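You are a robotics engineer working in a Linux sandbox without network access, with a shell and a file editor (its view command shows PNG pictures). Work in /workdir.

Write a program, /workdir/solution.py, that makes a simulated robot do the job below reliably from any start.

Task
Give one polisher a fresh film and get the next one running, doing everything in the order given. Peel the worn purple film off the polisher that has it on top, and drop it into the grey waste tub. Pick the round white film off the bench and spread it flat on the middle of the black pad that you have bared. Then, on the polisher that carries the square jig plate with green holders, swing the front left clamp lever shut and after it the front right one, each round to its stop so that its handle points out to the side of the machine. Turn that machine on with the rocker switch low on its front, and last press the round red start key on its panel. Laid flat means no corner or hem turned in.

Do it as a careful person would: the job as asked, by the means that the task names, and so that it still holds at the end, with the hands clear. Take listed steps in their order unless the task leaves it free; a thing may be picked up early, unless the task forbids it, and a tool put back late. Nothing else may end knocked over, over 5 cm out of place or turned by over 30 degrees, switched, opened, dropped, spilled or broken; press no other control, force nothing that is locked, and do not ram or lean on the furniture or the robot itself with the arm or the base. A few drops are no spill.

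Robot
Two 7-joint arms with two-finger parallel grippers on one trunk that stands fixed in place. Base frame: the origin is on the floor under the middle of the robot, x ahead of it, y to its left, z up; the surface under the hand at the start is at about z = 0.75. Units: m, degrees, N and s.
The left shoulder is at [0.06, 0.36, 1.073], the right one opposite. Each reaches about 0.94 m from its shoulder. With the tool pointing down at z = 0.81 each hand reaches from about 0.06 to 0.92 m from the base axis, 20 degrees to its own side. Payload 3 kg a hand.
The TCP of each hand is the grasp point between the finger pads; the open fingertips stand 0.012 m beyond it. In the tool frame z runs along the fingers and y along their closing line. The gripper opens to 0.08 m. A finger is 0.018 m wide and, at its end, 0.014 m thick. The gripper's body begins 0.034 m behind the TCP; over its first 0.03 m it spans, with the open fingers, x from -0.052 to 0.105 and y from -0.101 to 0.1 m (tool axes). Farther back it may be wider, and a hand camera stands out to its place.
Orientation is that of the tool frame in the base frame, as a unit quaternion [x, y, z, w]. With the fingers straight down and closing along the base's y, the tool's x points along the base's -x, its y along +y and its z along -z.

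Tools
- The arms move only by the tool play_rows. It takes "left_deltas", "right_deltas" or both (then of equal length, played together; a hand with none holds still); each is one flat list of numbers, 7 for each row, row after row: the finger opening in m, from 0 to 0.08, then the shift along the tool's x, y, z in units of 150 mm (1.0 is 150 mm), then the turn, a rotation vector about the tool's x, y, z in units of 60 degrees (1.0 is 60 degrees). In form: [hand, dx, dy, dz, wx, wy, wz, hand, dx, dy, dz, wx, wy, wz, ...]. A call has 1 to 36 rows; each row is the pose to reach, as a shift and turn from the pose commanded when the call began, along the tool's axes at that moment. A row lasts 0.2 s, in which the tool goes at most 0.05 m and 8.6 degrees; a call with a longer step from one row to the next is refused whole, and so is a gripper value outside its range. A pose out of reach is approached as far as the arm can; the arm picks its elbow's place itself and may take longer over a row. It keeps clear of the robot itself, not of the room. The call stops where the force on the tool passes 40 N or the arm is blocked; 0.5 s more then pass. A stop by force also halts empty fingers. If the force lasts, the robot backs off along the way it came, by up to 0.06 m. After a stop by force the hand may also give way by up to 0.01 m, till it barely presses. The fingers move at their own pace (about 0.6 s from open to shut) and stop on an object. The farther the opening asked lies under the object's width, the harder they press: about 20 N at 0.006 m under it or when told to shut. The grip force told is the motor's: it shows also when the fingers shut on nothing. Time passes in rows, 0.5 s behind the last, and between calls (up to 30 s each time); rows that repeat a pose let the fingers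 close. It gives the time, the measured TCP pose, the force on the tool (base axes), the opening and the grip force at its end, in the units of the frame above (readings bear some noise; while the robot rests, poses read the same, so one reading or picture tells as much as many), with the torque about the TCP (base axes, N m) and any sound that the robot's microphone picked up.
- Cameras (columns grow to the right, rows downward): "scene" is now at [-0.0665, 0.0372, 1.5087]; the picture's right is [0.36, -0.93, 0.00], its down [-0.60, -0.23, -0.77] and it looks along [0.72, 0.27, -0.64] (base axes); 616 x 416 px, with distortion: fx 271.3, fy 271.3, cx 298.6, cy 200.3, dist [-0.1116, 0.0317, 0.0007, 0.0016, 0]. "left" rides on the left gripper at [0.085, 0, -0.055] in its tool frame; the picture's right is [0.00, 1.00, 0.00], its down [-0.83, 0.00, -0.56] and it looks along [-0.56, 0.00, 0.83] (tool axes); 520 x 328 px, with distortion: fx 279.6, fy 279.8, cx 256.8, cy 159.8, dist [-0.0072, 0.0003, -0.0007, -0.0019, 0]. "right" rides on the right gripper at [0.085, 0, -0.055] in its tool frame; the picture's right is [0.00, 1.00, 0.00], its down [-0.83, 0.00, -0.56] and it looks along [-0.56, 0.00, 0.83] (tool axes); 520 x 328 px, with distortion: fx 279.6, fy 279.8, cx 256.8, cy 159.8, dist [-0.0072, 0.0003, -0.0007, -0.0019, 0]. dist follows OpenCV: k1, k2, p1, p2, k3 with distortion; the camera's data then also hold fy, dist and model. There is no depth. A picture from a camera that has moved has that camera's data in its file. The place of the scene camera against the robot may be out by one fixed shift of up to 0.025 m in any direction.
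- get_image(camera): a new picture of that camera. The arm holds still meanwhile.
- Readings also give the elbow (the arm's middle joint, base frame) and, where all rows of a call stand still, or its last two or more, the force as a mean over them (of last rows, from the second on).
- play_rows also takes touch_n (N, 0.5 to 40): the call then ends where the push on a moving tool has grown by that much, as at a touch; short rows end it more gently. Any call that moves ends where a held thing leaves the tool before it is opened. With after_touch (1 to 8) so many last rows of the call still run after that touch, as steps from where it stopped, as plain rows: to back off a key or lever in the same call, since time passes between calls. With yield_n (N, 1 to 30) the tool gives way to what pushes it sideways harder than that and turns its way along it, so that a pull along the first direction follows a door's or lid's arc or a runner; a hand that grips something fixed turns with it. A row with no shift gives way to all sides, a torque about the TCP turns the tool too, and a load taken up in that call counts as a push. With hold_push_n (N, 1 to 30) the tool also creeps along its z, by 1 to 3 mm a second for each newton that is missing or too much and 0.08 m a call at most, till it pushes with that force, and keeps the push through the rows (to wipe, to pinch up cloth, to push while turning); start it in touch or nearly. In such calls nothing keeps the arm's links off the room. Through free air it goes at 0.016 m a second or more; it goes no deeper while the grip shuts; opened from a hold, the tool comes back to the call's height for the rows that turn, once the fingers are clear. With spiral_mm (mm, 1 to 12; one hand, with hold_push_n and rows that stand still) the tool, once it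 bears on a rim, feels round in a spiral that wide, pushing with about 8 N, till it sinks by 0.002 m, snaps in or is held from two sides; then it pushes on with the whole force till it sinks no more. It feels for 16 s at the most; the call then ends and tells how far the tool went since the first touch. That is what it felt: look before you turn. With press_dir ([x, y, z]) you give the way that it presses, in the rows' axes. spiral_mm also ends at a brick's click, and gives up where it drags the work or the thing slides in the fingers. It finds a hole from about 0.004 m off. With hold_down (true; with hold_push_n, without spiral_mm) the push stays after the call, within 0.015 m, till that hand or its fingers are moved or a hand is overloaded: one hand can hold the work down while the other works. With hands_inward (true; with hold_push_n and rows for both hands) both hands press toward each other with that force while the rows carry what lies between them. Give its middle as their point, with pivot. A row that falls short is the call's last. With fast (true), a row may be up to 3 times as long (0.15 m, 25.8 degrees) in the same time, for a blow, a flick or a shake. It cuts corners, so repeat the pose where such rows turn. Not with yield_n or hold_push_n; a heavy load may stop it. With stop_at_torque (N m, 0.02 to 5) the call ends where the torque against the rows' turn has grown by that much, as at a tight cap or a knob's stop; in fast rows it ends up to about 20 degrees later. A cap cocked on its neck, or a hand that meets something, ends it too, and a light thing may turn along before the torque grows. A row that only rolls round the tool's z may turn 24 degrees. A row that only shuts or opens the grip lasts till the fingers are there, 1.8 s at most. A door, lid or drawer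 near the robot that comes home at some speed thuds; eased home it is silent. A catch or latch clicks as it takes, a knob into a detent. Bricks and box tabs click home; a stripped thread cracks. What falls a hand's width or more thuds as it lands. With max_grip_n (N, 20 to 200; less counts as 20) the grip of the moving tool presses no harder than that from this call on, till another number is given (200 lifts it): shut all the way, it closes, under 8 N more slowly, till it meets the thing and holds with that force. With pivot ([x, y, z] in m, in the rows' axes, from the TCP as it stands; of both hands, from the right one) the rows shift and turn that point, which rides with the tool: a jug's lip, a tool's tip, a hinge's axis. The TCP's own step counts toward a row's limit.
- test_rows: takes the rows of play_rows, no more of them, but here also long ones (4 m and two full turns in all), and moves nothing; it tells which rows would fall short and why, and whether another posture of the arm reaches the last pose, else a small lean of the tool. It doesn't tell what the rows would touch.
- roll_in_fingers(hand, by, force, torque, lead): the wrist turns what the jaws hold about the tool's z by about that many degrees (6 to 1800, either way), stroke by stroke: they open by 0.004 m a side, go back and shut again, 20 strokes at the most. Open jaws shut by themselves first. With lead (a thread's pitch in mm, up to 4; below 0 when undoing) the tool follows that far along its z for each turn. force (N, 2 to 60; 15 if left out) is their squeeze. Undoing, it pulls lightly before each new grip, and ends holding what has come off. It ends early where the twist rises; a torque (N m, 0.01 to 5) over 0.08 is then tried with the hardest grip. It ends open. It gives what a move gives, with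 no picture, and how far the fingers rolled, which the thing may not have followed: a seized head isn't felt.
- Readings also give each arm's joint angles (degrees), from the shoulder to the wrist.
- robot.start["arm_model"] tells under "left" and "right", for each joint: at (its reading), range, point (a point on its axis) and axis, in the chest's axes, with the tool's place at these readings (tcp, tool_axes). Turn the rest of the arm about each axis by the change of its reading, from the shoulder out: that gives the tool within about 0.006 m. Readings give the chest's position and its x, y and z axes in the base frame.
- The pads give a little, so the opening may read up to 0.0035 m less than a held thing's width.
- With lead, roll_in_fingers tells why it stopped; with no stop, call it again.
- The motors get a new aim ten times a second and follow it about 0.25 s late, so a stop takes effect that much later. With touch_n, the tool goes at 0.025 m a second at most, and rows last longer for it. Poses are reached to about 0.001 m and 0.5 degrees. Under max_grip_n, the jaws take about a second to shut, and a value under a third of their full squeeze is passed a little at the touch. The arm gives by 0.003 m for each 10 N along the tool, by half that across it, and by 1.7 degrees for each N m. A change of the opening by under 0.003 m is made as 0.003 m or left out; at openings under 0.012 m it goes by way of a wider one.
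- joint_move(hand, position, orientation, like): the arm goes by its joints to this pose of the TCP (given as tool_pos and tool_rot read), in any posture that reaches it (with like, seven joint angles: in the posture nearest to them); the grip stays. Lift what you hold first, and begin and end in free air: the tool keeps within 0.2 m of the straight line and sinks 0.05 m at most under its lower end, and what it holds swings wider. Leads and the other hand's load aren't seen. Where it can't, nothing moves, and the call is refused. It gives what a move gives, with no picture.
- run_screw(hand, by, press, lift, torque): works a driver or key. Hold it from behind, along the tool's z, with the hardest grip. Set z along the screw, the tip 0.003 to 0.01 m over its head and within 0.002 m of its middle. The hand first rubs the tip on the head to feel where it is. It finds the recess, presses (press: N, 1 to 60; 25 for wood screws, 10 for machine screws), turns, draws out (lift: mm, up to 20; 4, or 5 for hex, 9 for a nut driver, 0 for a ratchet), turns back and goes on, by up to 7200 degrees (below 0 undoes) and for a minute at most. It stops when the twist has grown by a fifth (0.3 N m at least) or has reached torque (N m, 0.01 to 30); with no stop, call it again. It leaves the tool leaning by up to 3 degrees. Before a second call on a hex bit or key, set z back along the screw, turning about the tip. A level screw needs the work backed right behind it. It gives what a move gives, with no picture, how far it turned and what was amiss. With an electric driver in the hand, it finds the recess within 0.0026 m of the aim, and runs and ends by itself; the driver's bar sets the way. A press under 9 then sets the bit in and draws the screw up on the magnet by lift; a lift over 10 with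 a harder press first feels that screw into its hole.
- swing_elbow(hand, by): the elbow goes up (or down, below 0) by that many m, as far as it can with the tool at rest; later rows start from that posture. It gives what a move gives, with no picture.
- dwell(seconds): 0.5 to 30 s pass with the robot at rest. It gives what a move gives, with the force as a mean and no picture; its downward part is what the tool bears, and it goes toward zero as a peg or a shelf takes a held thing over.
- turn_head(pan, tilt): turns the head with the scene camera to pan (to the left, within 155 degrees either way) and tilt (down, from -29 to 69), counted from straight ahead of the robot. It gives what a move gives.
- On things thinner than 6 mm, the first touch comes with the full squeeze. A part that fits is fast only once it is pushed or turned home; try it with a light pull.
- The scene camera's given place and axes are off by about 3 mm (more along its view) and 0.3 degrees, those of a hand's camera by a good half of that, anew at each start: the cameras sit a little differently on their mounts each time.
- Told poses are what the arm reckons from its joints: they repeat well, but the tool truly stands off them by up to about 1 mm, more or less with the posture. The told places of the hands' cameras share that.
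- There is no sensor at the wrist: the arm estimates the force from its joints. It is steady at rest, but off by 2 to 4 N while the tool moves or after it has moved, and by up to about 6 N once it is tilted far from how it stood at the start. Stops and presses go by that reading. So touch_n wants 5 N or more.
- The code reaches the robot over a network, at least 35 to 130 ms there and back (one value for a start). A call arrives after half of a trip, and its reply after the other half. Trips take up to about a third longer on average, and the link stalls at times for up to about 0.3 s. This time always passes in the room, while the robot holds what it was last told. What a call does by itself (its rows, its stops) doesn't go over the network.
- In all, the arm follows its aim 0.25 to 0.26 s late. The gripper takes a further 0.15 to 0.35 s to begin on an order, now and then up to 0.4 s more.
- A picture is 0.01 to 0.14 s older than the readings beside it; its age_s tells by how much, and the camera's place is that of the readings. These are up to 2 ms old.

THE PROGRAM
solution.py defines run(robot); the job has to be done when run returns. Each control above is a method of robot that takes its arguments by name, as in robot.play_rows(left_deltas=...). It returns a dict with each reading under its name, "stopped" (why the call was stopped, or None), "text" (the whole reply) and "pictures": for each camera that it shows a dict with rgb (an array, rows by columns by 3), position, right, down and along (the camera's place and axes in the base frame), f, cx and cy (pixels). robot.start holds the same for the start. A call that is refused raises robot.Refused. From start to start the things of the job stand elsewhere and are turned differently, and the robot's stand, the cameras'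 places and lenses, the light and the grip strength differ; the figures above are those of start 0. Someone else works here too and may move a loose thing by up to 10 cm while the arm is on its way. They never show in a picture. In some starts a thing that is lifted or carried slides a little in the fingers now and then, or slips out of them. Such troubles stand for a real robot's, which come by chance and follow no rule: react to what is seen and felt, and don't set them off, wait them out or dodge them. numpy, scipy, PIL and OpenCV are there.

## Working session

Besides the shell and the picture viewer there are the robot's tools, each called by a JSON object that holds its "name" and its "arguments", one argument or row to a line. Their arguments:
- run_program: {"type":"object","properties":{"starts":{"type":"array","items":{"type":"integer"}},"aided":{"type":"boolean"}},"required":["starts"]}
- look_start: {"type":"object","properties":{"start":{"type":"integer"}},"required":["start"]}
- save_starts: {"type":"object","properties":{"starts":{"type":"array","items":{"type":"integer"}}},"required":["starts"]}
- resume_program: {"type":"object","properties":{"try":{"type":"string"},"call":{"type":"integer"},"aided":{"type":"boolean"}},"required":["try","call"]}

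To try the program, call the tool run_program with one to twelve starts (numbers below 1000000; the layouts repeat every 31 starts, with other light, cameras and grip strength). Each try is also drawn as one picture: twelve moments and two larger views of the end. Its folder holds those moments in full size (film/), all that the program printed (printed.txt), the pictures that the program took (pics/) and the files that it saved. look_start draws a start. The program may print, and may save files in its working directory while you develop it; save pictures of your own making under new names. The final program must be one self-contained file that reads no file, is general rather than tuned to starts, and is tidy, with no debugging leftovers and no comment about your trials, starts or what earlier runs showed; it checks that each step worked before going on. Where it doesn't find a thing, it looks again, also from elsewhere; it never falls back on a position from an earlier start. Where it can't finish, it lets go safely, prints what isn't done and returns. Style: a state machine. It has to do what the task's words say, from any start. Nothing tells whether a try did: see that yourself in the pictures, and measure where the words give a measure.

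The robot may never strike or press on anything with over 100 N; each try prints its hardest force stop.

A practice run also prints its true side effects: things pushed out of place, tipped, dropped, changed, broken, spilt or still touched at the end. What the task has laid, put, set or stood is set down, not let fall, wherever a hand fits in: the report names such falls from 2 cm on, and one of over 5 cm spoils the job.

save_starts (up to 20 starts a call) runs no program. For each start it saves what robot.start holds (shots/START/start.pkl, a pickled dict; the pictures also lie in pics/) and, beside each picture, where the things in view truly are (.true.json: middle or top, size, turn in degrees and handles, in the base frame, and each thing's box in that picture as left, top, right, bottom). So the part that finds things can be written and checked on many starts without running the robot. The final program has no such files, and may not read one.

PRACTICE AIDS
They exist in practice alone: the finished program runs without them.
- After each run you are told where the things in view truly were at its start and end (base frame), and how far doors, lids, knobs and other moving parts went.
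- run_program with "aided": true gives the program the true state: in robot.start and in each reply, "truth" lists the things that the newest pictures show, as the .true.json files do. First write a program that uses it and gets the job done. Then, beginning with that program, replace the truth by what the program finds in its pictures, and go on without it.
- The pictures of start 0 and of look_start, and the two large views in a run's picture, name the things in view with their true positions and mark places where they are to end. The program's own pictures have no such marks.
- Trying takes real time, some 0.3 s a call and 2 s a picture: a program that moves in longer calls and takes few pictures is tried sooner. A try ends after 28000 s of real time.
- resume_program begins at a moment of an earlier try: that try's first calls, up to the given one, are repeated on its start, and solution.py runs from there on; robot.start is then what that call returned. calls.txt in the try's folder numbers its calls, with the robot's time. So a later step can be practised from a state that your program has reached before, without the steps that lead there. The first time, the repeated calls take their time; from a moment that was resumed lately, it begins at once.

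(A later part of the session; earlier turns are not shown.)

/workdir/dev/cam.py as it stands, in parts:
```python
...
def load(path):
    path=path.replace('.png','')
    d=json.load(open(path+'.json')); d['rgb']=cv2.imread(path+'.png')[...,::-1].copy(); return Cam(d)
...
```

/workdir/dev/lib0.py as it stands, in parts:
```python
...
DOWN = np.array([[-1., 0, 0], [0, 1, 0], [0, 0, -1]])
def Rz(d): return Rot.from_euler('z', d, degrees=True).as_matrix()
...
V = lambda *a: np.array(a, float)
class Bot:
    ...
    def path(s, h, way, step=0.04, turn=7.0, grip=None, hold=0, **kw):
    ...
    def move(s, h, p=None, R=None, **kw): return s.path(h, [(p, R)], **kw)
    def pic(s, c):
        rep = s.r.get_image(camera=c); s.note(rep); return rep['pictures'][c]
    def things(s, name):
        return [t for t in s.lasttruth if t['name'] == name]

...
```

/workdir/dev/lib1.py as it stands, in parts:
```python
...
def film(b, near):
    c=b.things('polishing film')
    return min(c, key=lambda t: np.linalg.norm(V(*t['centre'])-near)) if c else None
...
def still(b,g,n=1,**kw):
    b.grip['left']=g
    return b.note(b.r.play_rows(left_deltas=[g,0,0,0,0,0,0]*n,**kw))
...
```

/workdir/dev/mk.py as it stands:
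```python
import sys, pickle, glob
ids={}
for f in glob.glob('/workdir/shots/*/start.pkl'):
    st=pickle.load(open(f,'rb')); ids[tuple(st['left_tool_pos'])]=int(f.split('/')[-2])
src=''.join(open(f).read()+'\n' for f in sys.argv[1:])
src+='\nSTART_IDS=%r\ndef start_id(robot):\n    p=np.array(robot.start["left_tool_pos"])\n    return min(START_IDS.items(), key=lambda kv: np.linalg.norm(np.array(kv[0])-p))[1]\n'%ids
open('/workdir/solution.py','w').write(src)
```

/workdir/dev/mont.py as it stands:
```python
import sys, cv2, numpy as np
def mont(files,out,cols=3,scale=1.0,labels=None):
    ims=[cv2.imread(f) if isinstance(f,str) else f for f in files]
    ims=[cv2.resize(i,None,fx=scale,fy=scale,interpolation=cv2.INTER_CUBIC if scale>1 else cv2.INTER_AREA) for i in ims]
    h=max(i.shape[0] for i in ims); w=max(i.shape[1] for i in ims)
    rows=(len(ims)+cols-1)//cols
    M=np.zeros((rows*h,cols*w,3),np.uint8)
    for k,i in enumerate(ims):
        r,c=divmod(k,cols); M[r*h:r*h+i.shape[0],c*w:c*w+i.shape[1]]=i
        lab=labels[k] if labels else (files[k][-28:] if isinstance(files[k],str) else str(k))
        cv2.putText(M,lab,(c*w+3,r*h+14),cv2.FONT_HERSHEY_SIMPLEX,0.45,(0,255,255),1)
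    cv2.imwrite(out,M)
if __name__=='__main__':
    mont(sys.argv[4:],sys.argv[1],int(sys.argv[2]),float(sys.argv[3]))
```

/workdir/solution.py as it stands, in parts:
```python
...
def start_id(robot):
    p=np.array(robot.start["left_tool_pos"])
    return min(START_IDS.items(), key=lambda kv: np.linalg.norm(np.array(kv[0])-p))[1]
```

```bash
cd /workdir; for s in 0 2 22; do echo == $s; head -n $([ $s = 0 ] && echo 15 || echo 16) runs/012_start$s/printed.txt | cut -c1-215; done; python3 dev/mont.py dev/m1.png 4 0.85 $(ls runs/012_start0/pics/*.png | tail -n +4 | head -9) $(ls runs/012_start22/pics/*.png | tail -n +7)
```

```text
== 0
press    [0.763, 0.419, 1.019] top 1.019 [1.019, 1.019, 1.019, 1.019] 1.0 w 0.090 gap 0.08 p [0.7634, 0.4192, 1.032] F 15.8 
shut     [0.763, 0.418, 1.026] top 1.04 [1.019, 1.02, 1.019, 1.02] 0.89 w 0.071 gap 0.0409 p [0.7634, 0.418, 1.032] F 15.2 
shut     [0.762, 0.419, 1.029] top 1.049 [1.02, 1.019, 1.02, 1.019] 0.53 w 0.036 gap 0.0029 p [0.7627, 0.4191, 1.0323] F 16.8 
up       [0.762, 0.419, 1.12] top 1.145 [1.102, 1.11, 1.101, 1.107] 0.4 w 0.035 gap 0.0019 p [0.7626, 0.4189, 1.1289] F 0.1 
over     [0.476, 0.047, 1.043] top 1.068 [1.024, 1.033, 1.024, 1.032] 0.39 w 0.067 gap 0.0018 p [0.4764, 0.0469, 1.0513] F 0.9 
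over q [18.7, -3.5, 18.0, 125.6, 1.2, 57.6, -4.0] [0.4764, 0.0469, 1.0513] [0.343, 0.939, 0.001, 0.001] [0.1071, 0.3171, 1.3928]  
in       [0.477, 0.047, 0.842] top 0.867 [0.823, 0.832, 0.823, 0.831] 0.38 w 0.067 gap 0.0018 p [0.4772, 0.0471, 0.8503] F -0.2 
in q [20.5, 17.9, 15.5, 133.2, -9.5, 29.7, 3.6] [0.4772, 0.0471, 0.8503] [0.341, 0.94, 0.0, 0.002] [0.2142, 0.2791, 1.3488]  
open     [0.478, 0.049, 0.769] top 0.781 [0.754, 0.774, 0.754, 0.759] 0.98 w 0.113 gap 0.0799 p [0.477, 0.0472, 0.8499] F -0.6 
tub      [0.478, 0.049, 0.769] top 0.781 [0.754, 0.774, 0.754, 0.759] 0.98 w 0.113 gap 0.0799 p [0.4782, 0.0468, 1.0499] F -1.0 
hi q [-2.2, -14.5, -2.3, 130.3, -0.7, 63.7, -4.3] [0.5307, 0.3988, 1.1009] [0.002, 1.0, 0.001, 0.005] [0.06, 0.3631, 1.4]  
white    [0.49, 0.4, 0.75] top 0.75 [0.75, 0.75, 0.75, 0.75] 1.0 w 0.090 gap 0.0799 p [0.5307, 0.3988, 1.1009] F 0.2 
mid q [-2.2, 1.0, -2.7, 142.5, 0.1, 36.6, -5.1] [0.5285, 0.3998, 0.9206] [0.001, 1.0, 0.0, -0.001] [0.1479, 0.3669, 1.387]  
low q [-3.6, 21.6, -1.3, 147.8, 2.8, 10.8, -7.2] [0.49, 0.4009, 0.767] [-0.004, 1.0, -0.001, -0.002] [0.2522, 0.374, 1.3372]  
press    [0.491, 0.4, 0.75] top 0.75 [0.75, 0.75, 0.75, 0.75] 1.0 w 0.090 gap 0.0799 p [0.4905, 0.4009, 0.7634] F 9.3 
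== 2
press    [0.613, 0.419, 1.019] top 1.019 [1.019, 1.019, 1.019, 1.019] 1.0 w 0.090 gap 0.08 p [0.6133, 0.4195, 1.032] F 15.3 
shut     [0.613, 0.419, 1.026] top 1.041 [1.019, 1.02, 1.019, 1.021] 0.87 w 0.069 gap 0.0394 p [0.6137, 0.4191, 1.032] F 14.9 
shut     [0.613, 0.419, 1.028] top 1.05 [1.019, 1.019, 1.019, 1.019] 0.54 w 0.037 gap 0.0061 p [0.6138, 0.4194, 1.032] F 14.5 
up       [0.611, 0.419, 1.122] top 1.148 [1.105, 1.108, 1.104, 1.109] 0.35 w 0.032 gap 0.0017 p [0.6112, 0.4192, 1.1308] F -0.8 
over     [0.309, 0.083, 1.039] top 1.065 [1.024, 1.022, 1.023, 1.022] 0.3 w 0.082 gap 0.0017 p [0.3088, 0.0832, 1.0485] F 0.6 
over q [3.6, -39.6, 41.6, 150.2, 27.9, 64.3, 78.2] [0.3088, 0.0832, 1.0485] [-0.447, 0.895, 0.0, 0.001] [-0.0972, 0.3149, 1.3559]  
in       [0.309, 0.083, 0.841] top 0.867 [0.826, 0.825, 0.825, 0.825] 0.32 w 0.083 gap 0.0017 p [0.3091, 0.0827, 0.8505] F 0.3 
in q [-21.5, -3.3, 71.7, 161.0, 8.8, 20.3, 94.9] [0.3091, 0.0827, 0.8505] [-0.446, 0.895, 0.001, 0.0] [0.0962, 0.29, 1.3899]  
open     [0.309, 0.078, 0.768] top 0.78 [0.754, 0.763, 0.754, 0.771] 0.96 w 0.120 gap 0.0797 p [0.3092, 0.0826, 0.8506] F 0.4 
tub      [0.309, 0.078, 0.768] top 0.78 [0.754, 0.763, 0.754, 0.771] 0.96 w 0.120 gap 0.0797 p [0.3088, 0.0832, 1.0498] F -1.6 
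hi q [-2.1, -43.3, -4.5, 153.0, -3.1, 70.1, -4.4] [0.379, 0.4004, 1.1003] [0.0, 1.0, -0.001, 0.001] [-0.0969, 0.361, 1.3589]  
jm q [-45.1, -2.6, 46.9, 121.8, 4.7, 99.6, 20.8] [0.4421, 0.3302, 1.0547] [-0.167, 0.926, 0.042, -0.337] [0.133, 0.347, 1.3909]  stopped (left hand): the force on the tool passed its limit at 56 N (the readings are 
white    [0.34, 0.4, 0.75] top 0.75 [0.75, 0.75, 0.75, 0.75] 1.0 w 0.090 gap 0.0797 p [0.4421, 0.3302, 1.0547] F 1.8 ce on the tool passed its limit at 56 N (the re
mid q [-44.1, -9.7, 45.0, 129.1, 5.6, 89.7, 11.5] [0.4387, 0.3407, 1.0383] [-0.123, 0.954, 0.039, -0.27] [0.1039, 0.321, 1.3939]  stopped in row 3 (left hand): the force on the tool passed its limit at 48 N (the rea
low q [-43.4, -12.4, 43.8, 131.4, 7.1, 86.0, 8.9] [0.4405, 0.3424, 1.0364] [-0.116, 0.963, 0.032, -0.24] [0.0922, 0.3122, 1.394]  stopped in row 3 (left hand): the force on the tool passed its limit at 48 N (the rea
press    [0.34, 0.4, 0.75] top 0.75 [0.75, 0.75, 0.75, 0.75] 1.0 w 0.090 gap 0.0797 p [0.4405, 0.3424, 1.0363] F 8.8 
== 22
press    [0.563, 0.469, 1.019] top 1.019 [1.019, 1.019, 1.019, 1.019] 1.0 w 0.090 gap 0.08 p [0.5643, 0.469, 1.0321] F 14.6 
shut     [0.563, 0.469, 1.025] top 1.04 [1.019, 1.02, 1.021, 1.02] 0.88 w 0.072 gap 0.0404 p [0.5643, 0.4694, 1.0321] F 14.1 
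shut     [0.564, 0.469, 1.029] top 1.051 [1.019, 1.019, 1.021, 1.02] 0.54 w 0.043 gap 0.0048 p [0.5646, 0.4694, 1.0322] F 13.7 
up       [0.56, 0.468, 1.122] top 1.148 [1.105, 1.107, 1.105, 1.107] 0.36 w 0.033 gap 0.0016 p [0.5616, 0.4683, 1.1307] F -0.8 
over     [0.262, 0.184, 1.042] top 1.069 [1.034, 1.024, 1.017, 1.027] 0.38 w 0.076 gap 0.0016 p [0.2643, 0.1835, 1.0505] F -1.7 
over q [-5.6, -46.6, 41.1, 151.2, 20.9, 90.1, 56.7] [0.2643, 0.1835, 1.0505] [-0.343, 0.92, 0.167, -0.093] [-0.1209, 0.2879, 1.335]  
in       [0.263, 0.184, 0.841] top 0.868 [0.833, 0.823, 0.817, 0.826] 0.39 w 0.076 gap 0.0016 p [0.2653, 0.1839, 0.8497] F -1.0 
in q [-20.9, -15.9, 67.3, 163.7, 21.0, 47.5, 66.5] [0.2653, 0.1839, 0.8497] [-0.346, 0.918, 0.169, -0.091] [0.035, 0.2688, 1.3861]  
open     [0.269, 0.181, 0.762] top 0.774 [0.754, 0.76, 0.76, 0.759] 0.98 w 0.122 gap 0.0796 p [0.2656, 0.184, 0.8497] F -1.0 
tub      [0.269, 0.181, 0.762] top 0.774 [0.754, 0.76, 0.76, 0.759] 0.98 w 0.122 gap 0.0796 p [0.2659, 0.1851, 1.0502] F -0.8 
hi q [-10.3, -51.6, -6.7, 157.3, -5.5, 74.3, -13.3] [0.33, 0.4495, 1.101] [0.003, 1.0, 0.0, -0.001] [-0.1351, 0.334, 1.3338]  
jm q [-57.4, -13.0, 62.7, 136.8, -22.2, 116.1, 38.6] [0.3146, 0.4244, 1.0753] [-0.261, 0.753, 0.452, -0.401] [0.103, 0.2911, 1.389]  stopped (left hand): the force on the tool passed its limit at 40 N (the readings 
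white    [0.29, 0.45, 0.75] top 0.75 [0.75, 0.75, 0.75, 0.75] 1.0 w 0.090 gap 0.0796 p [0.3146, 0.4244, 1.0753] F -0.8 ce on the tool passed its limit at 40 N (the re
mid q [-49.4, -38.7, 41.0, 173.6, 36.0, 43.9, -43.1] [0.3287, 0.4515, 0.9194] [0.001, 1.0, 0.0, -0.003] [0.004, 0.212, 1.3589]  
low q [-91.1, -60.4, 111.9, 169.8, 106.0, 57.2, -79.5] [0.2901, 0.4492, 0.7672] [-0.003, 1.0, -0.001, -0.001] [0.1419, 0.0718, 1.202]  
press    [0.29, 0.45, 0.75] top 0.75 [0.75, 0.75, 0.75, 0.75] 1.0 w 0.090 gap 0.0796 p [0.2901, 0.449, 0.7632] F 8.3 
```

View /workdir/dev/m1.png

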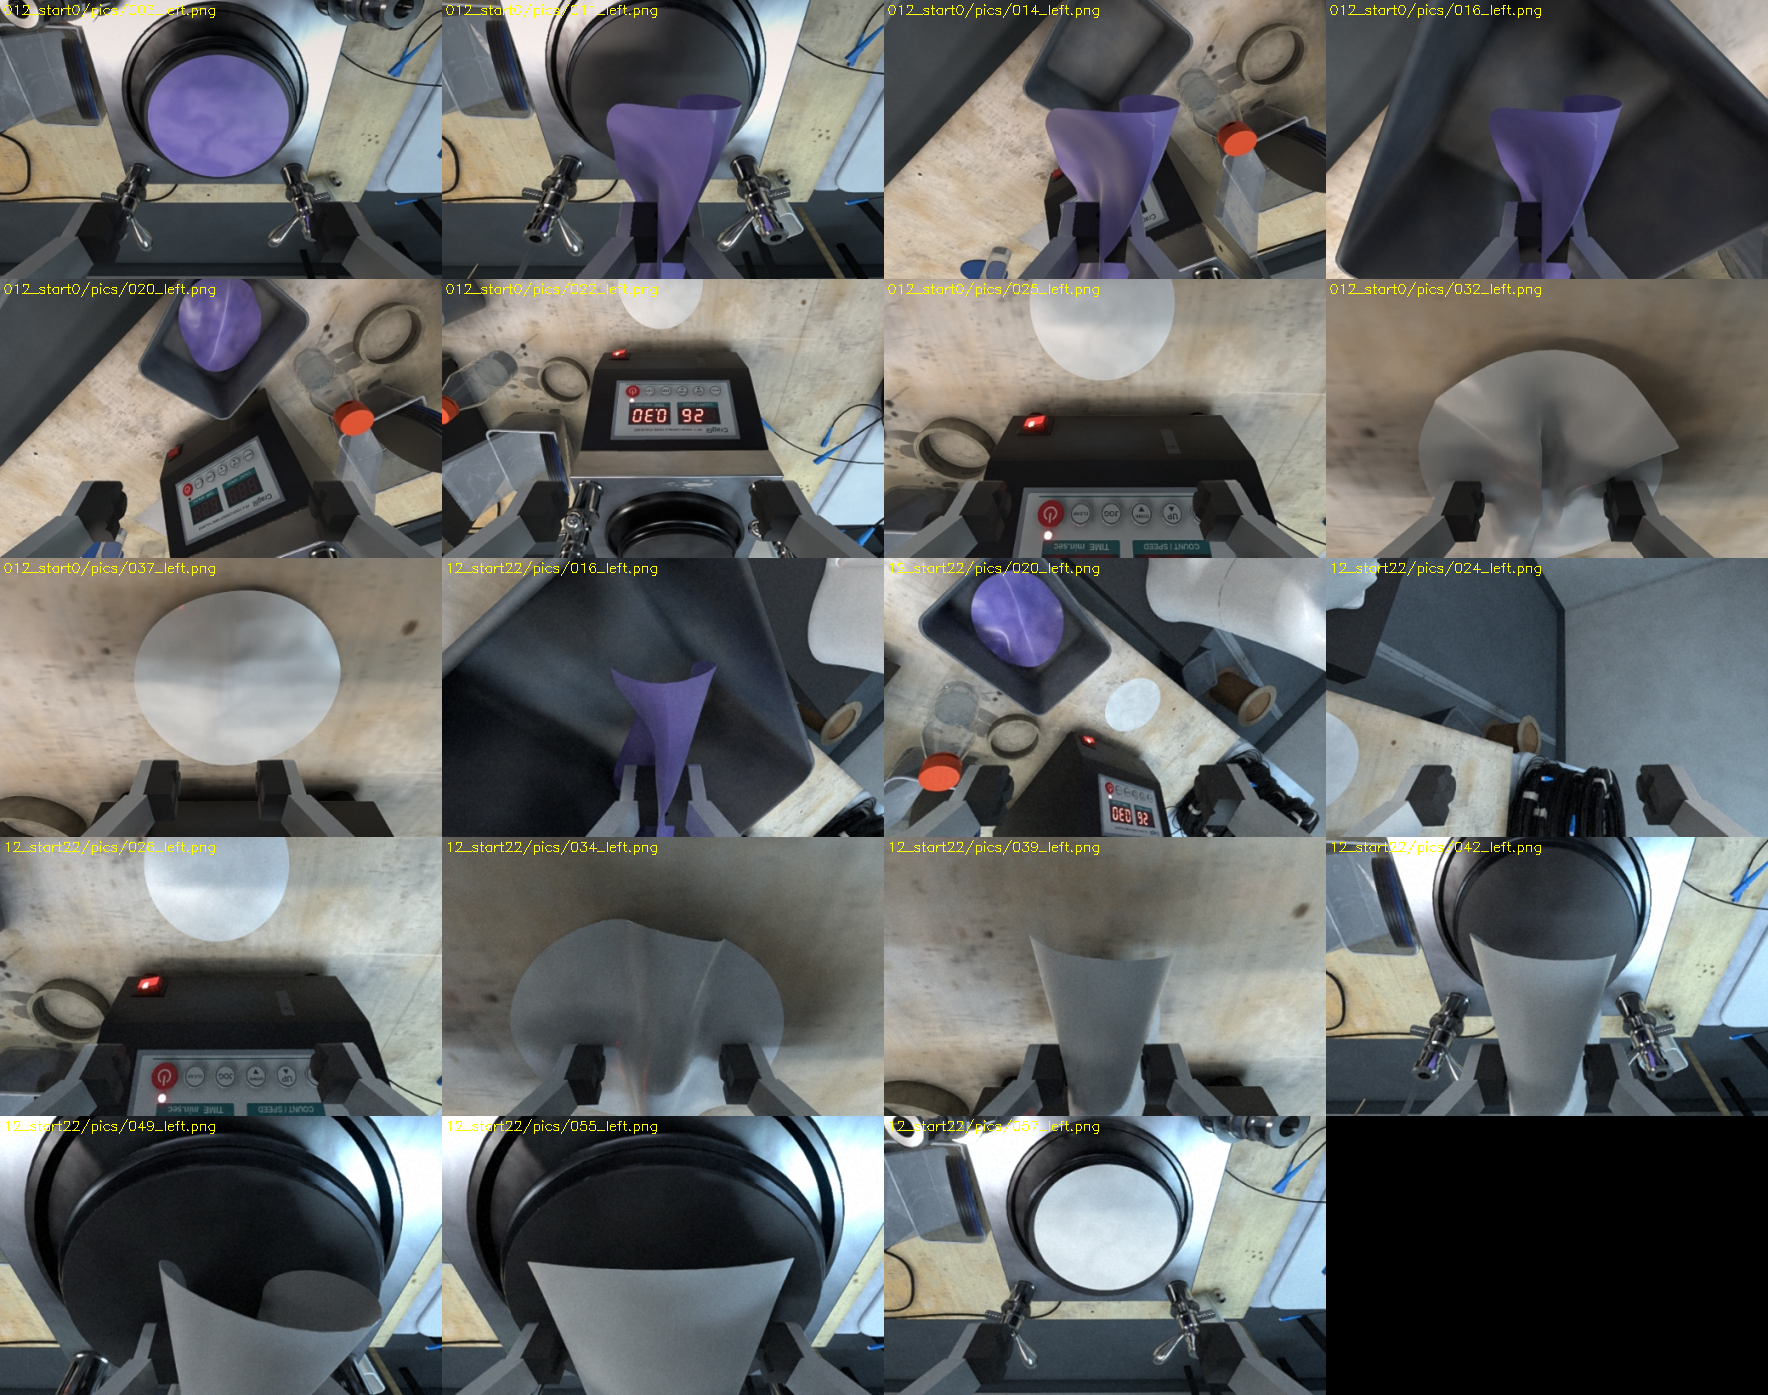

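```bash
cd /workdir; cut -c1-170 runs/008_start12/printed.txt | head -30; for s in 0 1 4 6 9; do echo == $s; cut -c1-170 runs/007_start$s/printed.txt | head -9; done; cat dev/e6.py | head -30
```

```text
0.080>0.040 shut t=9.5 left [0.5413, 0.4001, 0.7634] F [-1.8, 0.4, 8.0] T [0.08, -0.12, 0.18] gap 0.0388 gf 1.2 stop None q [-2.9, 26.5, -1.4, 138.5, 2.4, 14.9, -6.4]
    0.080>0.040 [0.541, 0.4, 0.759] top 0.787 [0.772, 0.75, 0.764, 0.75] 0.7
    0.080>0.040 up [0.538, 0.398, 0.835] top 0.861 [0.817, 0.813, 0.824, 0.826] 0.58
    0.080>0.040 down [0.54, 0.401, 0.773] top 0.795 [0.752, 0.759, 0.766, 0.75] 0.59
    0.080>0.040 open [0.542, 0.405, 0.763] top 0.781 [0.761, 0.759, 0.756, 0.75] 0.98
    0.080>0.040 after [0.541, 0.404, 0.755] top 0.765 [0.765, 0.75, 0.754, 0.75] 1.0
0.080>0.030 shut t=26.9 left [0.5423, 0.4042, 0.7637] F [-1.0, 0.2, 8.3] T [-0.39, 0.14, 0.06] gap 0.0287 gf 1.9 stop None q [-3.3, 26.5, -1.5, 138.2, 2.3, 15.3, -6.9]
    0.080>0.030 [0.541, 0.402, 0.762] top 0.79 [0.765, 0.751, 0.759, 0.762] 0.58
    0.080>0.030 up [0.535, 0.404, 0.829] top 0.862 [0.826, 0.814, 0.832, 0.828] 0.69
    0.080>0.030 down [0.536, 0.402, 0.76] top 0.794 [0.756, 0.75, 0.764, 0.75] 0.74
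    0.080>0.030 open [0.537, 0.404, 0.758] top 0.768 [0.757, 0.755, 0.762, 0.753] 1.0
    0.080>0.030 after [0.537, 0.404, 0.758] top 0.768 [0.758, 0.756, 0.762, 0.753] 1.0
0.080>0.022 shut t=43.9 left [0.538, 0.4046, 0.7632] F [-0.1, -0.6, 7.1] T [-0.08, 0.02, 0.13] gap 0.0213 gf 1.8 stop None q [-3.9, 26.2, -1.1, 138.9, 2.0, 14.8, -7.4]
    0.080>0.022 [0.542, 0.405, 0.763] top 0.788 [0.771, 0.75, 0.759, 0.75] 0.5
    0.080>0.022 up [0.536, 0.406, 0.836] top 0.859 [0.849, 0.821, 0.836, 0.814] 0.52
    0.080>0.022 down [0.537, 0.406, 0.766] top 0.788 [0.779, 0.75, 0.767, 0.75] 0.57
    0.080>0.022 open [0.531, 0.406, 0.759] top 0.777 [0.777, 0.75, 0.765, 0.754] 0.98
    0.080>0.022 after [0.531, 0.407, 0.76] top 0.776 [0.776, 0.752, 0.768, 0.755] 0.99
0.060>0.016 shut t=60.5 left [0.5316, 0.407, 0.7642] F [-0.9, 0.1, 2.3] T [-0.04, -0.01, 0.2] gap 0.0148 gf 2.9 stop stopped in row 1 (left hand): the held thing left the
    0.060>0.016 [0.534, 0.411, 0.761] top 0.786 [0.786, 0.751, 0.761, 0.757] 0.56
    0.060>0.016 up [0.533, 0.411, 0.832] top 0.866 [0.864, 0.814, 0.83, 0.806] 0.51
    0.060>0.016 down [0.534, 0.411, 0.762] top 0.794 [0.792, 0.75, 0.754, 0.75] 0.58
    0.060>0.016 open [0.532, 0.411, 0.762] top 0.796 [0.796, 0.75, 0.766, 0.751] 0.82
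    0.060>0.016 after [0.532, 0.411, 0.762] top 0.796 [0.796, 0.75, 0.766, 0.751] 0.82
== 0
(('t', 0.008), 0.02, 8, 0, 0.0)
W pressed t=7.8 left [0.4351, 0.4001, 0.7634] F [-0.9, 1.0, 6.9] T [-0.16, 0.01, 0.1] gap 0.02 gf 0.1 stop None q [-3.6, 18.4, -1.2, 157.2, 5.2, 4.3, -9.9]
W shut t=13.9 left [0.4348, 0.4002, 0.7634] F [-0.2, 0.9, 3.9] T [-0.17, -0.11, 0.12] gap 0.0014 gf 0.0 stop None q [-3.9, 18.4, -1.0, 157.3, 5.3, 4.1, -10.0]
    W [0.491, 0.4, 0.75] top 0.751 [[0.446, 0.445, 0.75], [0.446, 0.355, 0.75], [0.536, 0.356, 0.75], [0.535, 0.445, 0.75]] 1.0
    W up [0.49, 0.4, 0.751] top 0.752 [[0.445, 0.445, 0.75], [0.446, 0.355, 0.75], [0.535, 0.356, 0.75], [0.535, 0.446, 0.75]] 1.0
 t=15.8 left [0.4337, 0.3993, 0.8082] F [-0.2, 0.2, -0.6] T [-0.16, -0.08, -0.11] gap 0.0 gf 15.6 stop None q [-1.7, 8.3, -3.5, 159.8, 3.1, 11.7, -8.2]
    W after [0.49, 0.4, 0.751] top 0.752 [[0.445, 0.445, 0.75], [0.446, 0.355, 0.75], [0.535, 0.356, 0.75], [0.535, 0.446, 0.75]] 1.0
== 1
(('t', 0.005), 0.03, 8, 0, 0.0)
Traceback (most recent call last):
  File "solution.py", line 85, in run
    b.path('left', [(V(w[0]-0.02,w[1],1.12),DOWN),(w+V(0,0,0.06),DOWN)])
    ~~~~~~^^^^^^^^^^^^^^^^^^^^^^^^^^^^^^^^^^^^^^^^^^^^^^^^^^^^^^^^^^^^^^
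== 4
(('r', 0.0045), 0.015, 8, 0, 0.0)
Traceback (most recent call last):
  File "solution.py", line 85, in run
    b.path('left', [(V(w[0]-0.02,w[1],1.12),DOWN),(w+V(0,0,0.06),DOWN)])
    ~~~~~~^^^^^^^^^^^^^^^^^^^^^^^^^^^^^^^^^^^^^^^^^^^^^^^^^^^^^^^^^^^^^^
== 6
(('r', 0.0085), 0.023, 8, 0, 0.0)
W pressed t=7.6 left [0.4905, 0.4547, 0.7632] F [-1.4, 0.3, 8.3] T [0.01, -0.02, -0.11] gap 0.0229 gf 0.2 stop None q [-10.0, 23.0, -1.7, 146.0, 3.0, 11.3, -14.4]
W shut t=9.2 left [0.4905, 0.455, 0.7632] F [0.9, 1.1, 7.4] T [0.03, 0.05, 0.04] gap 0.0 gf 24.8 stop None q [-10.2, 23.0, -1.6, 146.1, 3.1, 10.9, -14.6]
    W [0.491, 0.402, 0.75] top 0.75 [[0.446, 0.447, 0.75], [0.446, 0.357, 0.75], [0.535, 0.357, 0.75], [0.536, 0.446, 0.75]] 1.0
    W up [0.49, 0.401, 0.75] top 0.75 [[0.446, 0.446, 0.75], [0.445, 0.357, 0.75], [0.535, 0.356, 0.75], [0.535, 0.446, 0.75]] 1.0
 t=11.1 left [0.4887, 0.4547, 0.8068] F [-0.5, -0.4, 0.6] T [0.18, -0.24, 0.07] gap 0.0 gf 24.6 stop None q [-9.3, 14.9, -2.7, 148.2, 2.0, 17.2, -13.7]
    W after [0.49, 0.401, 0.75] top 0.75 [[0.446, 0.446, 0.75], [0.445, 0.357, 0.75], [0.535, 0.356, 0.75], [0.535, 0.446, 0.75]] 1.0
== 9
(('t', 0.0635), 0.05, 12, 0, 0.008)
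Traceback (most recent call last):
  File "solution.py", line 85, in run
    b.path('left', [(V(w[0]-0.02,w[1],1.12),DOWN),(w+V(0,0,0.06),DOWN)])
    ~~~~~~^^^^^^^^^^^^^^^^^^^^^^^^^^^^^^^^^^^^^^^^^^^^^^^^^^^^^^^^^^^^^^
def film(b, near):
    return min(b.things('polishing film'), key=lambda t: np.linalg.norm(V(*t['centre'])-near))
def films(b, tag, near):
    t = film(b, near)
    print('   ', tag, t['centre'], 'top', t['top_z'], [c[2] for c in t['own_corners']], t['lies_open'])
    return V(*t['centre'])
def pinch(b, c, gap, F, shut, tag=''):
    R = DOWN
    p = c.copy(); p[2]=0.75
    b.move('left', p+V(0,0,0.04), R, grip=gap, hold=2)
    b.move('left', p+V(0,0,0.016), R, step=0.012)
    b.move('left', None, None, hold=6, hold_push_n=F)
    b.move('left', None, None, grip=shut, hold=1, hold_push_n=F); b.show('left', tag+' shut')
    films(b, tag, c)
    b.pic('left')
    b.move('left', p+V(0,0,0.09), R, step=0.008, hold=4)
    b.pic('left'); films(b, tag+' up', c)
    b.move('left', p+V(0,0,0.016), R, step=0.008); films(b, tag+' down', c)
    b.move('left', None, None, grip=0.08, hold=3); films(b, tag+' open', c)
    b.move('left', p+V(0,0,0.08), DOWN, step=0.012, hold=5); b.pic('left'); return films(b, tag+' after', c)
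def run(robot):
    b = Bot(robot)
    fs = sorted([V(*t['centre']) for t in b.things('polishing film')], key=lambda p: p[2]); w, seat = fs[0], fs[-1]
    b.path('left', [(V(w[0]-0.04,w[1],1.12),DOWN),(w+V(0,0,0.06),DOWN)])
    for gap, shut in [(0.08,0.04),(0.08,0.03),(0.08,0.022),(0.06,0.016)]:
        w = pinch(b, w, gap, 8, shut, tag='%.3f>%.3f'%(gap,shut))
```

```bash
cd /workdir; cat >> dev/lib1.py <<'E'
import builtins
_log=open('log.txt','w')
def print(*a,**k): builtins.print(*a,file=_log,flush=True,**k)
E
cat > dev/e11.py <<'E'
def brief(b,near):
    t=film(b,near); oc=np.array(t['own_corners'])
    return 'top %2.0f c %s open %.2f'%((t['top_z']-0.75)*1e3, ((oc[:,2]-0.75)*1e3).round().astype(int), t['lies_open']), V(*t['centre'])
def run(robot):
    b = Bot(robot); sid=start_id(robot); rng=np.random.default_rng(sid)
    F={12:4,0:7,1:12,6:7}[sid]
    fs = sorted([V(*t['centre']) for t in b.things('polishing film')], key=lambda p: p[2]); w, seat = fs[0], fs[-1]
    b.path('left',[(V(w[0],w[1],1.12),DOWN),(w+V(0,0,0.06),DOWN)],grip=0.08); b.pic('left')
    for k in range(15):
        yaw=[0,20,-20,36,-36][k%5] if sid!=6 else 0; R=Rz(yaw)@DOWN
        off=np.r_[rng.uniform(-.003,.003,2),0]; p=V(w[0],w[1],0.75)+off
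        b.path('left',[(p+V(0,0,0.03),R),(p+V(0,0,0.016),R)],grip=0.08,step=0.02,hold=1)
        still(b,0.08,5,hold_push_n=F); s='yaw %3d off %s F %4.1f |'%(yaw,(off[:2]*1e3).round(1),b.last['left_ft_force'][2])
        for g in (0.072,0.06):
            still(b,g,1,hold_push_n=F); s+=' %s |'%brief(b,w)[0]
        b.pic('left')
        b.move('left',p+V(0,0,0.03),R,grip=0.08,step=0.02)
        t,w=brief(b,w); print(s,'after',t,w[:2])
E
python3 dev/mk.py dev/lib0.py dev/lib1.py dev/e11.py; python3 - <<'E'
import json
for s in range(31):
    for c in ('scene','left'):
        T=[t for t in json.load(open(f'/workdir/shots/{s}/pics/000_{c}.true.json'))['things'] if t['name']=='polishing film' and t['centre'][2]<0.8]
        if T: t=T[0]; print([round(a-b,3) for a,b in zip(t['own_corners'][0][:2],t['centre'])],end=' '); break
E
```

```text
[-0.045, 0.045] [-0.045, 0.045] [-0.045, 0.045] [-0.045, 0.045] [-0.045, 0.045] [-0.045, 0.045] [-0.045, 0.045] [-0.045, 0.045] [-0.045, 0.045] [-0.045, 0.045] [-0.045, 0.045] [-0.045, 0.045] [-0.045, 0.045] [-0.045, 0.045] [-0.045, 0.045] [-0.045, 0.045] [-0.045, 0.045] [-0.045, 0.045] [-0.045, 0.045] [-0.045, 0.045] [-0.045, 0.045] [-0.045, 0.045] [-0.045, 0.045] [-0.045, 0.045] [-0.045, 0.045] [-0.045, 0.045] [-0.045, 0.045] [-0.045, 0.045] [-0.045, 0.045] [-0.045, 0.045] [-0.045, 0.045] 
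```

{"name": "run_program", "arguments": {
  "starts": [12,0,1,6],
  "aided": true
}}

```text
start 12: the program ran to its end; ended at 136 s after 92 calls; force stops 0; side effects: none; picture: runs/013_start12/film.png
truly, at the start (base frame, m): polishing film middle [0.812, 0.419, 1.019], its own corners [[0.767, 0.464, 1.019], [0.767, 0.374, 1.019], [0.857, 0.374, 1.019], [0.857, 0.464, 1.019]], 100% lying open; waste water tub middle [0.525, 0.062, 0.8], turned -3.0 degrees; polishing film middle [0.54, 0.4, 0.75], its own corners [[0.495, 0.445, 0.75], [0.495, 0.355, 0.75], [0.585, 0.355, 0.75], [0.585, 0.445, 0.75]], 100% lying open; first polisher pad seat top [0.812, 0.419, 1.019], turned -90.0 degrees; front left clamp lever middle [0.708, 0.014, 1.043], turned to 115.0 degrees (shut 0.0, open 115.0); front right clamp lever middle [0.702, -0.162, 1.043], turned to 115.0 degrees (shut 0.0, open 115.0); mains switch middle [0.639, -0.152, 0.785], turned to -12.0 degrees (shut -12.0, open 12.0); start key middle [0.659, -0.125, 0.87], slid to -0.0 (shut 0.0, open 0.001); front right clamp lever middle [0.697, 0.324, 1.043], turned to 112.0 degrees (shut 0.0, open 115.0); front left clamp lever middle [0.701, 0.501, 1.043], turned to 115.0 degrees (shut 0.0, open 115.0); green-holder polishing jig middle [0.811, -0.073, 1.029], turned -91.0 degrees; rubber polishing pad middle [0.812, 0.419, 1.016], turned -90.0 degrees; platen middle [0.812, 0.419, 1.008], turned to -0.0 degrees (shut 0.0, open 360.0)
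truly, at the end (base frame, m): polishing film middle [0.812, 0.419, 1.019], its own corners [[0.767, 0.464, 1.019], [0.767, 0.374, 1.019], [0.857, 0.374, 1.019], [0.857, 0.464, 1.019]], 100% lying open; waste water tub middle [0.525, 0.062, 0.8], turned -3.0 degrees; polishing film middle [0.54, 0.426, 0.75], its own corners [[0.495, 0.47, 0.75], [0.496, 0.38, 0.75], [0.586, 0.381, 0.75], [0.585, 0.471, 0.75]], 100% lying open; first polisher pad seat top [0.812, 0.419, 1.019], turned -90.0 degrees; front left clamp lever middle [0.708, 0.014, 1.043], turned to 115.0 degrees (shut 0.0, open 115.0); front right clamp lever middle [0.702, -0.162, 1.043], turned to 115.0 degrees (shut 0.0, open 115.0); mains switch middle [0.639, -0.152, 0.785], turned to -12.0 degrees (shut -12.0, open 12.0); start key middle [0.659, -0.125, 0.87], slid to -0.0 (shut 0.0, open 0.001); mains switch middle [0.634, 0.334, 0.785], turned to 12.0 degrees (shut -12.0, open 12.0); start key middle [0.654, 0.361, 0.87], slid to -0.0 (shut 0.0, open 0.001); masking tape roll middle [0.694, 0.223, 0.76], turned -60.0 degrees; first fibre polisher middle [0.78, 0.416, 0.912], turned -90.0 degrees; front left clamp lever middle [0.701, 0.501, 1.043], turned to 115.0 degrees (shut 0.0, open 115.0); front right clamp lever middle [0.697, 0.324, 1.043], turned to 112.0 degrees (shut 0.0, open 115.0); water bottle middle [0.663, 0.117, 0.828], turned -70.0 degrees; bottle cap middle [0.663, 0.117, 0.902], turned -70.0 degrees
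truly, parts that move: front left clamp lever turns from 0 (shut) to 115 (open) degrees: 115 at the start, 115 to 115 on the way, 115 at the end; front right clamp lever turns from 0 (shut) to 115 (open) degrees: 115 at the start, 115 to 115 on the way, 115 at the end; mains switch turns from -12 (shut) to 12 (open) degrees: -12 at the start, -12 to -12 on the way, -12 at the end; start key slides from 0 (shut) to 1 (open) mm: -0 at the start, -0 to -0 on the way, -0 at the end; front right clamp lever turns from 0 (shut) to 115 (open) degrees: 112 at the start, 112 to 112 on the way, 112 at the end; front left clamp lever turns from 0 (shut) to 115 (open) degrees: 115 at the start, 115 to 115 on the way, 115 at the end; platen turns from 0 (shut) to 360 (open) degrees: -0 at the start, -0 to -0 on the way, -0 at the end; front left clamp lever turns from 0 (shut) to 115 (open) degrees: 115 at the start, 115 to 115 on the way, 115 at the end

start 0: the program ran to its end; ended at 127 s after 92 calls; force stops 0; side effects: none; picture: runs/013_start0/film.png
truly, at the start (base frame, m): polishing film middle [0.762, 0.419, 1.019], its own corners [[0.717, 0.464, 1.019], [0.717, 0.374, 1.019], [0.807, 0.374, 1.019], [0.807, 0.464, 1.019]], 100% lying open; waste water tub middle [0.478, 0.047, 0.8], turned 105.0 degrees; polishing film middle [0.49, 0.4, 0.75], its own corners [[0.445, 0.445, 0.75], [0.445, 0.355, 0.75], [0.535, 0.355, 0.75], [0.535, 0.445, 0.75]], 100% lying open; first polisher pad seat top [0.762, 0.419, 1.019], turned -90.0 degrees; front left clamp lever middle [0.658, 0.014, 1.043], turned to 115.0 degrees (shut 0.0, open 115.0); front right clamp lever middle [0.652, -0.162, 1.043], turned to 115.0 degrees (shut 0.0, open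 115.0); mains switch middle [0.589, -0.152, 0.785], turned to -12.0 degrees (shut -12.0, open 12.0); start key middle [0.609, -0.125, 0.87], slid to -0.0 (shut 0.0, open 0.001); front right clamp lever middle [0.647, 0.324, 1.043], turned to 112.0 degrees (shut 0.0, open 115.0); front left clamp lever middle [0.651, 0.501, 1.043], turned to 115.0 degrees (shut 0.0, open 115.0); rubber polishing pad middle [0.762, 0.419, 1.016], turned -90.0 degrees; platen middle [0.762, 0.419, 1.008], turned to -0.0 degrees (shut 0.0, open 360.0); back right clamp lever middle [0.863, 0.325, 1.043], turned to 115.0 degrees (shut 0.0, open 115.0); back left clamp lever middle [0.861, 0.502, 1.043], turned to 115.0 degrees (shut 0.0, open 115.0); green-holder polishing jig middle [0.761, -0.073, 1.029], turned -91.0 degrees; start key middle [0.604, 0.361, 0.87], slid to -0.0 (shut 0.0, open 0.001)
truly, at the end (base frame, m): polishing film middle [0.762, 0.419, 1.019], its own corners [[0.717, 0.464, 1.019], [0.717, 0.374, 1.019], [0.807, 0.374, 1.019], [0.807, 0.464, 1.019]], 100% lying open; waste water tub middle [0.478, 0.047, 0.8], turned 105.0 degrees; polishing film middle [0.479, 0.376, 0.753], its own corners [[0.425, 0.408, 0.758], [0.448, 0.322, 0.751], [0.533, 0.344, 0.757], [0.511, 0.43, 0.75]], 100% lying open; first polisher pad seat top [0.762, 0.419, 1.019], turned -90.0 degrees; front left clamp lever middle [0.658, 0.014, 1.043], turned to 115.0 degrees (shut 0.0, open 115.0); front right clamp lever middle [0.652, -0.162, 1.043], turned to 115.0 degrees (shut 0.0, open 115.0); mains switch middle [0.589, -0.152, 0.785], turned to -12.0 degrees (shut -12.0, open 12.0); start key middle [0.609, -0.125, 0.87], slid to -0.0 (shut 0.0, open 0.001); mains switch middle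 [0.584, 0.334, 0.785], turned to 12.0 degrees (shut -12.0, open 12.0); clear key middle [0.604, 0.384, 0.87], slid to -0.0 (shut 0.0, open 0.001); start key middle [0.604, 0.361, 0.87], slid to -0.0 (shut 0.0, open 0.001); masking tape roll middle [0.644, 0.223, 0.76], turned -60.0 degrees; first fibre polisher middle [0.73, 0.416, 0.912], turned -90.0 degrees; water bottle middle [0.613, 0.117, 0.828], turned -70.0 degrees; front right clamp lever middle [0.647, 0.324, 1.043], turned to 112.0 degrees (shut 0.0, open 115.0); bottle cap middle [0.613, 0.117, 0.902], turned -70.0 degrees
truly, parts that move: front left clamp lever turns from 0 (shut) to 115 (open) degrees: 115 at the start, 115 to 115 on the way, 115 at the end; front right clamp lever turns from 0 (shut) to 115 (open) degrees: 115 at the start, 115 to 115 on the way, 115 at the end; mains switch turns from -12 (shut) to 12 (open) degrees: -12 at the start, -12 to -12 on the way, -12 at the end; start key slides from 0 (shut) to 1 (open) mm: -0 at the start, -0 to -0 on the way, -0 at the end; front right clamp lever turns from 0 (shut) to 115 (open) degrees: 112 at the start, 112 to 112 on the way, 112 at the end; front left clamp lever turns from 0 (shut) to 115 (open) degrees: 115 at the start, 115 to 115 on the way, 115 at the end; platen turns from 0 (shut) to 360 (open) degrees: -0 at the start, -0 to -0 on the way, -0 at the end; back right clamp lever turns from 0 (shut) to 115 (open) degrees: 115 at the start, 115 to 115 on the way, 115 at the end

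start 1: the program ran to its end; ended at 123 s after 92 calls; force stops 0; side effects: none; picture: runs/013_start1/film.png
truly, at the start (base frame, m): polishing film middle [0.762, 0.469, 1.019], its own corners [[0.717, 0.514, 1.019], [0.717, 0.424, 1.019], [0.807, 0.424, 1.019], [0.807, 0.514, 1.019]], 100% lying open; waste water tub middle [0.455, 0.167, 0.8], turned -83.0 degrees; polishing film middle [0.49, 0.45, 0.75], its own corners [[0.445, 0.495, 0.75], [0.445, 0.405, 0.75], [0.535, 0.405, 0.75], [0.535, 0.495, 0.75]], 100% lying open; first polisher pad seat top [0.762, 0.469, 1.019], turned -90.0 degrees; front left clamp lever middle [0.658, 0.064, 1.043], turned to 115.0 degrees (shut 0.0, open 115.0); front right clamp lever middle [0.652, -0.112, 1.043], turned to 115.0 degrees (shut 0.0, open 115.0); mains switch middle [0.589, -0.102, 0.785], turned to -12.0 degrees (shut -12.0, open 12.0); start key middle [0.609, -0.075, 0.87], slid to -0.0 (shut 0.0, open 0.001); front right clamp lever middle [0.647, 0.374, 1.043], turned to 112.0 degrees (shut 0.0, open 115.0); green-holder polishing jig middle [0.761, -0.023, 1.029], turned -91.0 degrees; back right clamp lever middle [0.851, -0.131, 1.043], turned to 0.0 degrees (shut 0.0, open 115.0); front left clamp lever middle [0.651, 0.551, 1.043], turned to 115.0 degrees (shut 0.0, open 115.0); clear key middle [0.609, -0.053, 0.87], slid to -0.0 (shut 0.0, open 0.001); jog key middle [0.61, -0.03, 0.87], slid to -0.0 (shut 0.0, open 0.001); back left clamp lever middle [0.858, 0.084, 1.043], turned to 0.0 degrees (shut 0.0, open 115.0)
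truly, at the end (base frame, m): polishing film middle [0.762, 0.469, 1.019], its own corners [[0.717, 0.514, 1.019], [0.717, 0.424, 1.019], [0.807, 0.424, 1.019], [0.807, 0.514, 1.019]], 100% lying open; waste water tub middle [0.455, 0.167, 0.8], turned -83.0 degrees; polishing film middle [0.477, 0.45, 0.752], its own corners [[0.42, 0.477, 0.751], [0.45, 0.394, 0.753], [0.534, 0.423, 0.751], [0.504, 0.507, 0.75]], 100% lying open; first polisher pad seat top [0.762, 0.469, 1.019], turned -90.0 degrees; front left clamp lever middle [0.658, 0.064, 1.043], turned to 115.0 degrees (shut 0.0, open 115.0); front right clamp lever middle [0.652, -0.112, 1.043], turned to 115.0 degrees (shut 0.0, open 115.0); mains switch middle [0.589, -0.102, 0.785], turned to -12.0 degrees (shut -12.0, open 12.0); start key middle [0.609, -0.075, 0.87], slid to -0.0 (shut 0.0, open 0.001); mains switch middle [0.584, 0.384, 0.785], turned to 12.0 degrees (shut -12.0, open 12.0); masking tape roll middle [0.644, 0.273, 0.76], turned -60.0 degrees; first fibre polisher middle [0.73, 0.466, 0.912], turned -90.0 degrees; water bottle middle [0.613, 0.167, 0.828], turned -70.0 degrees; front right clamp lever middle [0.647, 0.374, 1.043], turned to 112.0 degrees (shut 0.0, open 115.0); front left clamp lever middle [0.651, 0.551, 1.043], turned to 115.0 degrees (shut 0.0, open 115.0); bottle cap middle [0.613, 0.167, 0.902], turned -70.0 degrees; green-holder polishing jig middle [0.761, -0.023, 1.029], turned -91.0 degrees
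truly, parts that move: front left clamp lever turns from 0 (shut) to 115 (open) degrees: 115 at the start, 115 to 115 on the way, 115 at the end; front right clamp lever turns from 0 (shut) to 115 (open) degrees: 115 at the start, 115 to 115 on the way, 115 at the end; mains switch turns from -12 (shut) to 12 (open) degrees: -12 at the start, -12 to -12 on the way, -12 at the end; start key slides from 0 (shut) to 1 (open) mm: -0 at the start, -0 to -0 on the way, -0 at the end; front right clamp lever turns from 0 (shut) to 115 (open) degrees: 112 at the start, 112 to 112 on the way, 112 at the end; back right clamp lever turns from 0 (shut) to 115 (open) degrees: 0 at the start, 0 to 0 on the way, 0 at the end; front left clamp lever turns from 0 (shut) to 115 (open) degrees: 115 at the start, 115 to 115 on the way, 115 at the end; clear key slides from 0 (shut) to 1 (open) mm: -0 at the start, -0 to -0 on the way, -0 at the end

start 6: the program ran to its end; ended at 110 s after 92 calls; force stops 0; side effects: none; picture: runs/013_start6/film.png
truly, at the start (base frame, m): polishing film middle [0.762, 0.419, 1.019], its own corners [[0.717, 0.464, 1.019], [0.717, 0.374, 1.019], [0.807, 0.374, 1.019], [0.807, 0.464, 1.019]], 100% lying open; waste water tub middle [0.462, -0.021, 0.8], turned -72.0 degrees; polishing film middle [0.49, 0.4, 0.75], its own corners [[0.445, 0.445, 0.75], [0.445, 0.355, 0.75], [0.535, 0.355, 0.75], [0.535, 0.445, 0.75]], 100% lying open; first polisher pad seat top [0.762, 0.419, 1.019], turned -90.0 degrees; front left clamp lever middle [0.658, 0.014, 1.043], turned to 115.0 degrees (shut 0.0, open 115.0); front right clamp lever middle [0.652, -0.162, 1.043], turned to 115.0 degrees (shut 0.0, open 115.0);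 mains switch middle [0.589, -0.152, 0.785], turned to -12.0 degrees (shut -12.0, open 12.0); start key middle [0.609, -0.125, 0.87], slid to -0.0 (shut 0.0, open 0.001); front right clamp lever middle [0.647, 0.324, 1.043], turned to 112.0 degrees (shut 0.0, open 115.0); front left clamp lever middle [0.651, 0.501, 1.043], turned to 115.0 degrees (shut 0.0, open 115.0); rubber polishing pad middle [0.762, 0.419, 1.016], turned -90.0 degrees; platen middle [0.762, 0.419, 1.008], turned to -0.0 degrees (shut 0.0, open 360.0); back right clamp lever middle [0.863, 0.326, 1.043], turned to 115.0 degrees (shut 0.0, open 115.0); back left clamp lever middle [0.86, 0.503, 1.043], turned to 115.0 degrees (shut 0.0, open 115.0); green-holder polishing jig middle [0.761, -0.072, 1.029], turned -91.0 degrees; start key middle [0.604, 0.362, 0.87], slid to -0.0 (shut 0.0, open 0.001)
truly, at the end (base frame, m): polishing film middle [0.762, 0.419, 1.019], its own corners [[0.717, 0.464, 1.019], [0.717, 0.374, 1.019], [0.807, 0.374, 1.019], [0.807, 0.464, 1.019]], 100% lying open; waste water tub middle [0.462, -0.021, 0.8], turned -72.0 degrees; polishing film middle [0.486, 0.391, 0.753], its own corners [[0.439, 0.432, 0.755], [0.445, 0.342, 0.751], [0.535, 0.35, 0.753], [0.525, 0.438, 0.762]], 100% lying open; first polisher pad seat top [0.762, 0.419, 1.019], turned -90.0 degrees; front left clamp lever middle [0.658, 0.014, 1.043], turned to 115.0 degrees (shut 0.0, open 115.0); front right clamp lever middle [0.652, -0.162, 1.043], turned to 115.0 degrees (shut 0.0, open 115.0); mains switch middle [0.589, -0.152, 0.785], turned to -12.0 degrees (shut -12.0, open 12.0); start key middle [0.609, -0.125, 0.87], slid to -0.0 (shut 0.0, open 0.001); mains switch middle [0.584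, 0.334, 0.785], turned to 12.0 degrees (shut -12.0, open 12.0); masking tape roll middle [0.644, 0.223, 0.76], turned -60.0 degrees; first fibre polisher middle [0.73, 0.416, 0.912], turned -90.0 degrees; water bottle middle [0.613, 0.117, 0.828], turned -70.0 degrees; front right clamp lever middle [0.647, 0.324, 1.043], turned to 112.0 degrees (shut 0.0, open 115.0); bottle cap middle [0.613, 0.117, 0.902], turned -70.0 degrees; front left clamp lever middle [0.651, 0.501, 1.043], turned to 115.0 degrees (shut 0.0, open 115.0); platen middle [0.762, 0.419, 1.008], turned to -0.0 degrees (shut 0.0, open 360.0)
truly, parts that move: front left clamp lever turns from 0 (shut) to 115 (open) degrees: 115 at the start, 115 to 115 on the way, 115 at the end; front right clamp lever turns from 0 (shut) to 115 (open) degrees: 115 at the start, 115 to 115 on the way, 115 at the end; mains switch turns from -12 (shut) to 12 (open) degrees: -12 at the start, -12 to -12 on the way, -12 at the end; start key slides from 0 (shut) to 1 (open) mm: -0 at the start, -0 to -0 on the way, -0 at the end; front right clamp lever turns from 0 (shut) to 115 (open) degrees: 112 at the start, 112 to 112 on the way, 112 at the end; front left clamp lever turns from 0 (shut) to 115 (open) degrees: 115 at the start, 115 to 115 on the way, 115 at the end; platen turns from 0 (shut) to 360 (open) degrees: -0 at the start, -0 to -0 on the way, -0 at the end; back right clamp lever turns from 0 (shut) to 115 (open) degrees: 115 at the start, 115 to 115 on the way, 115 at the end
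```

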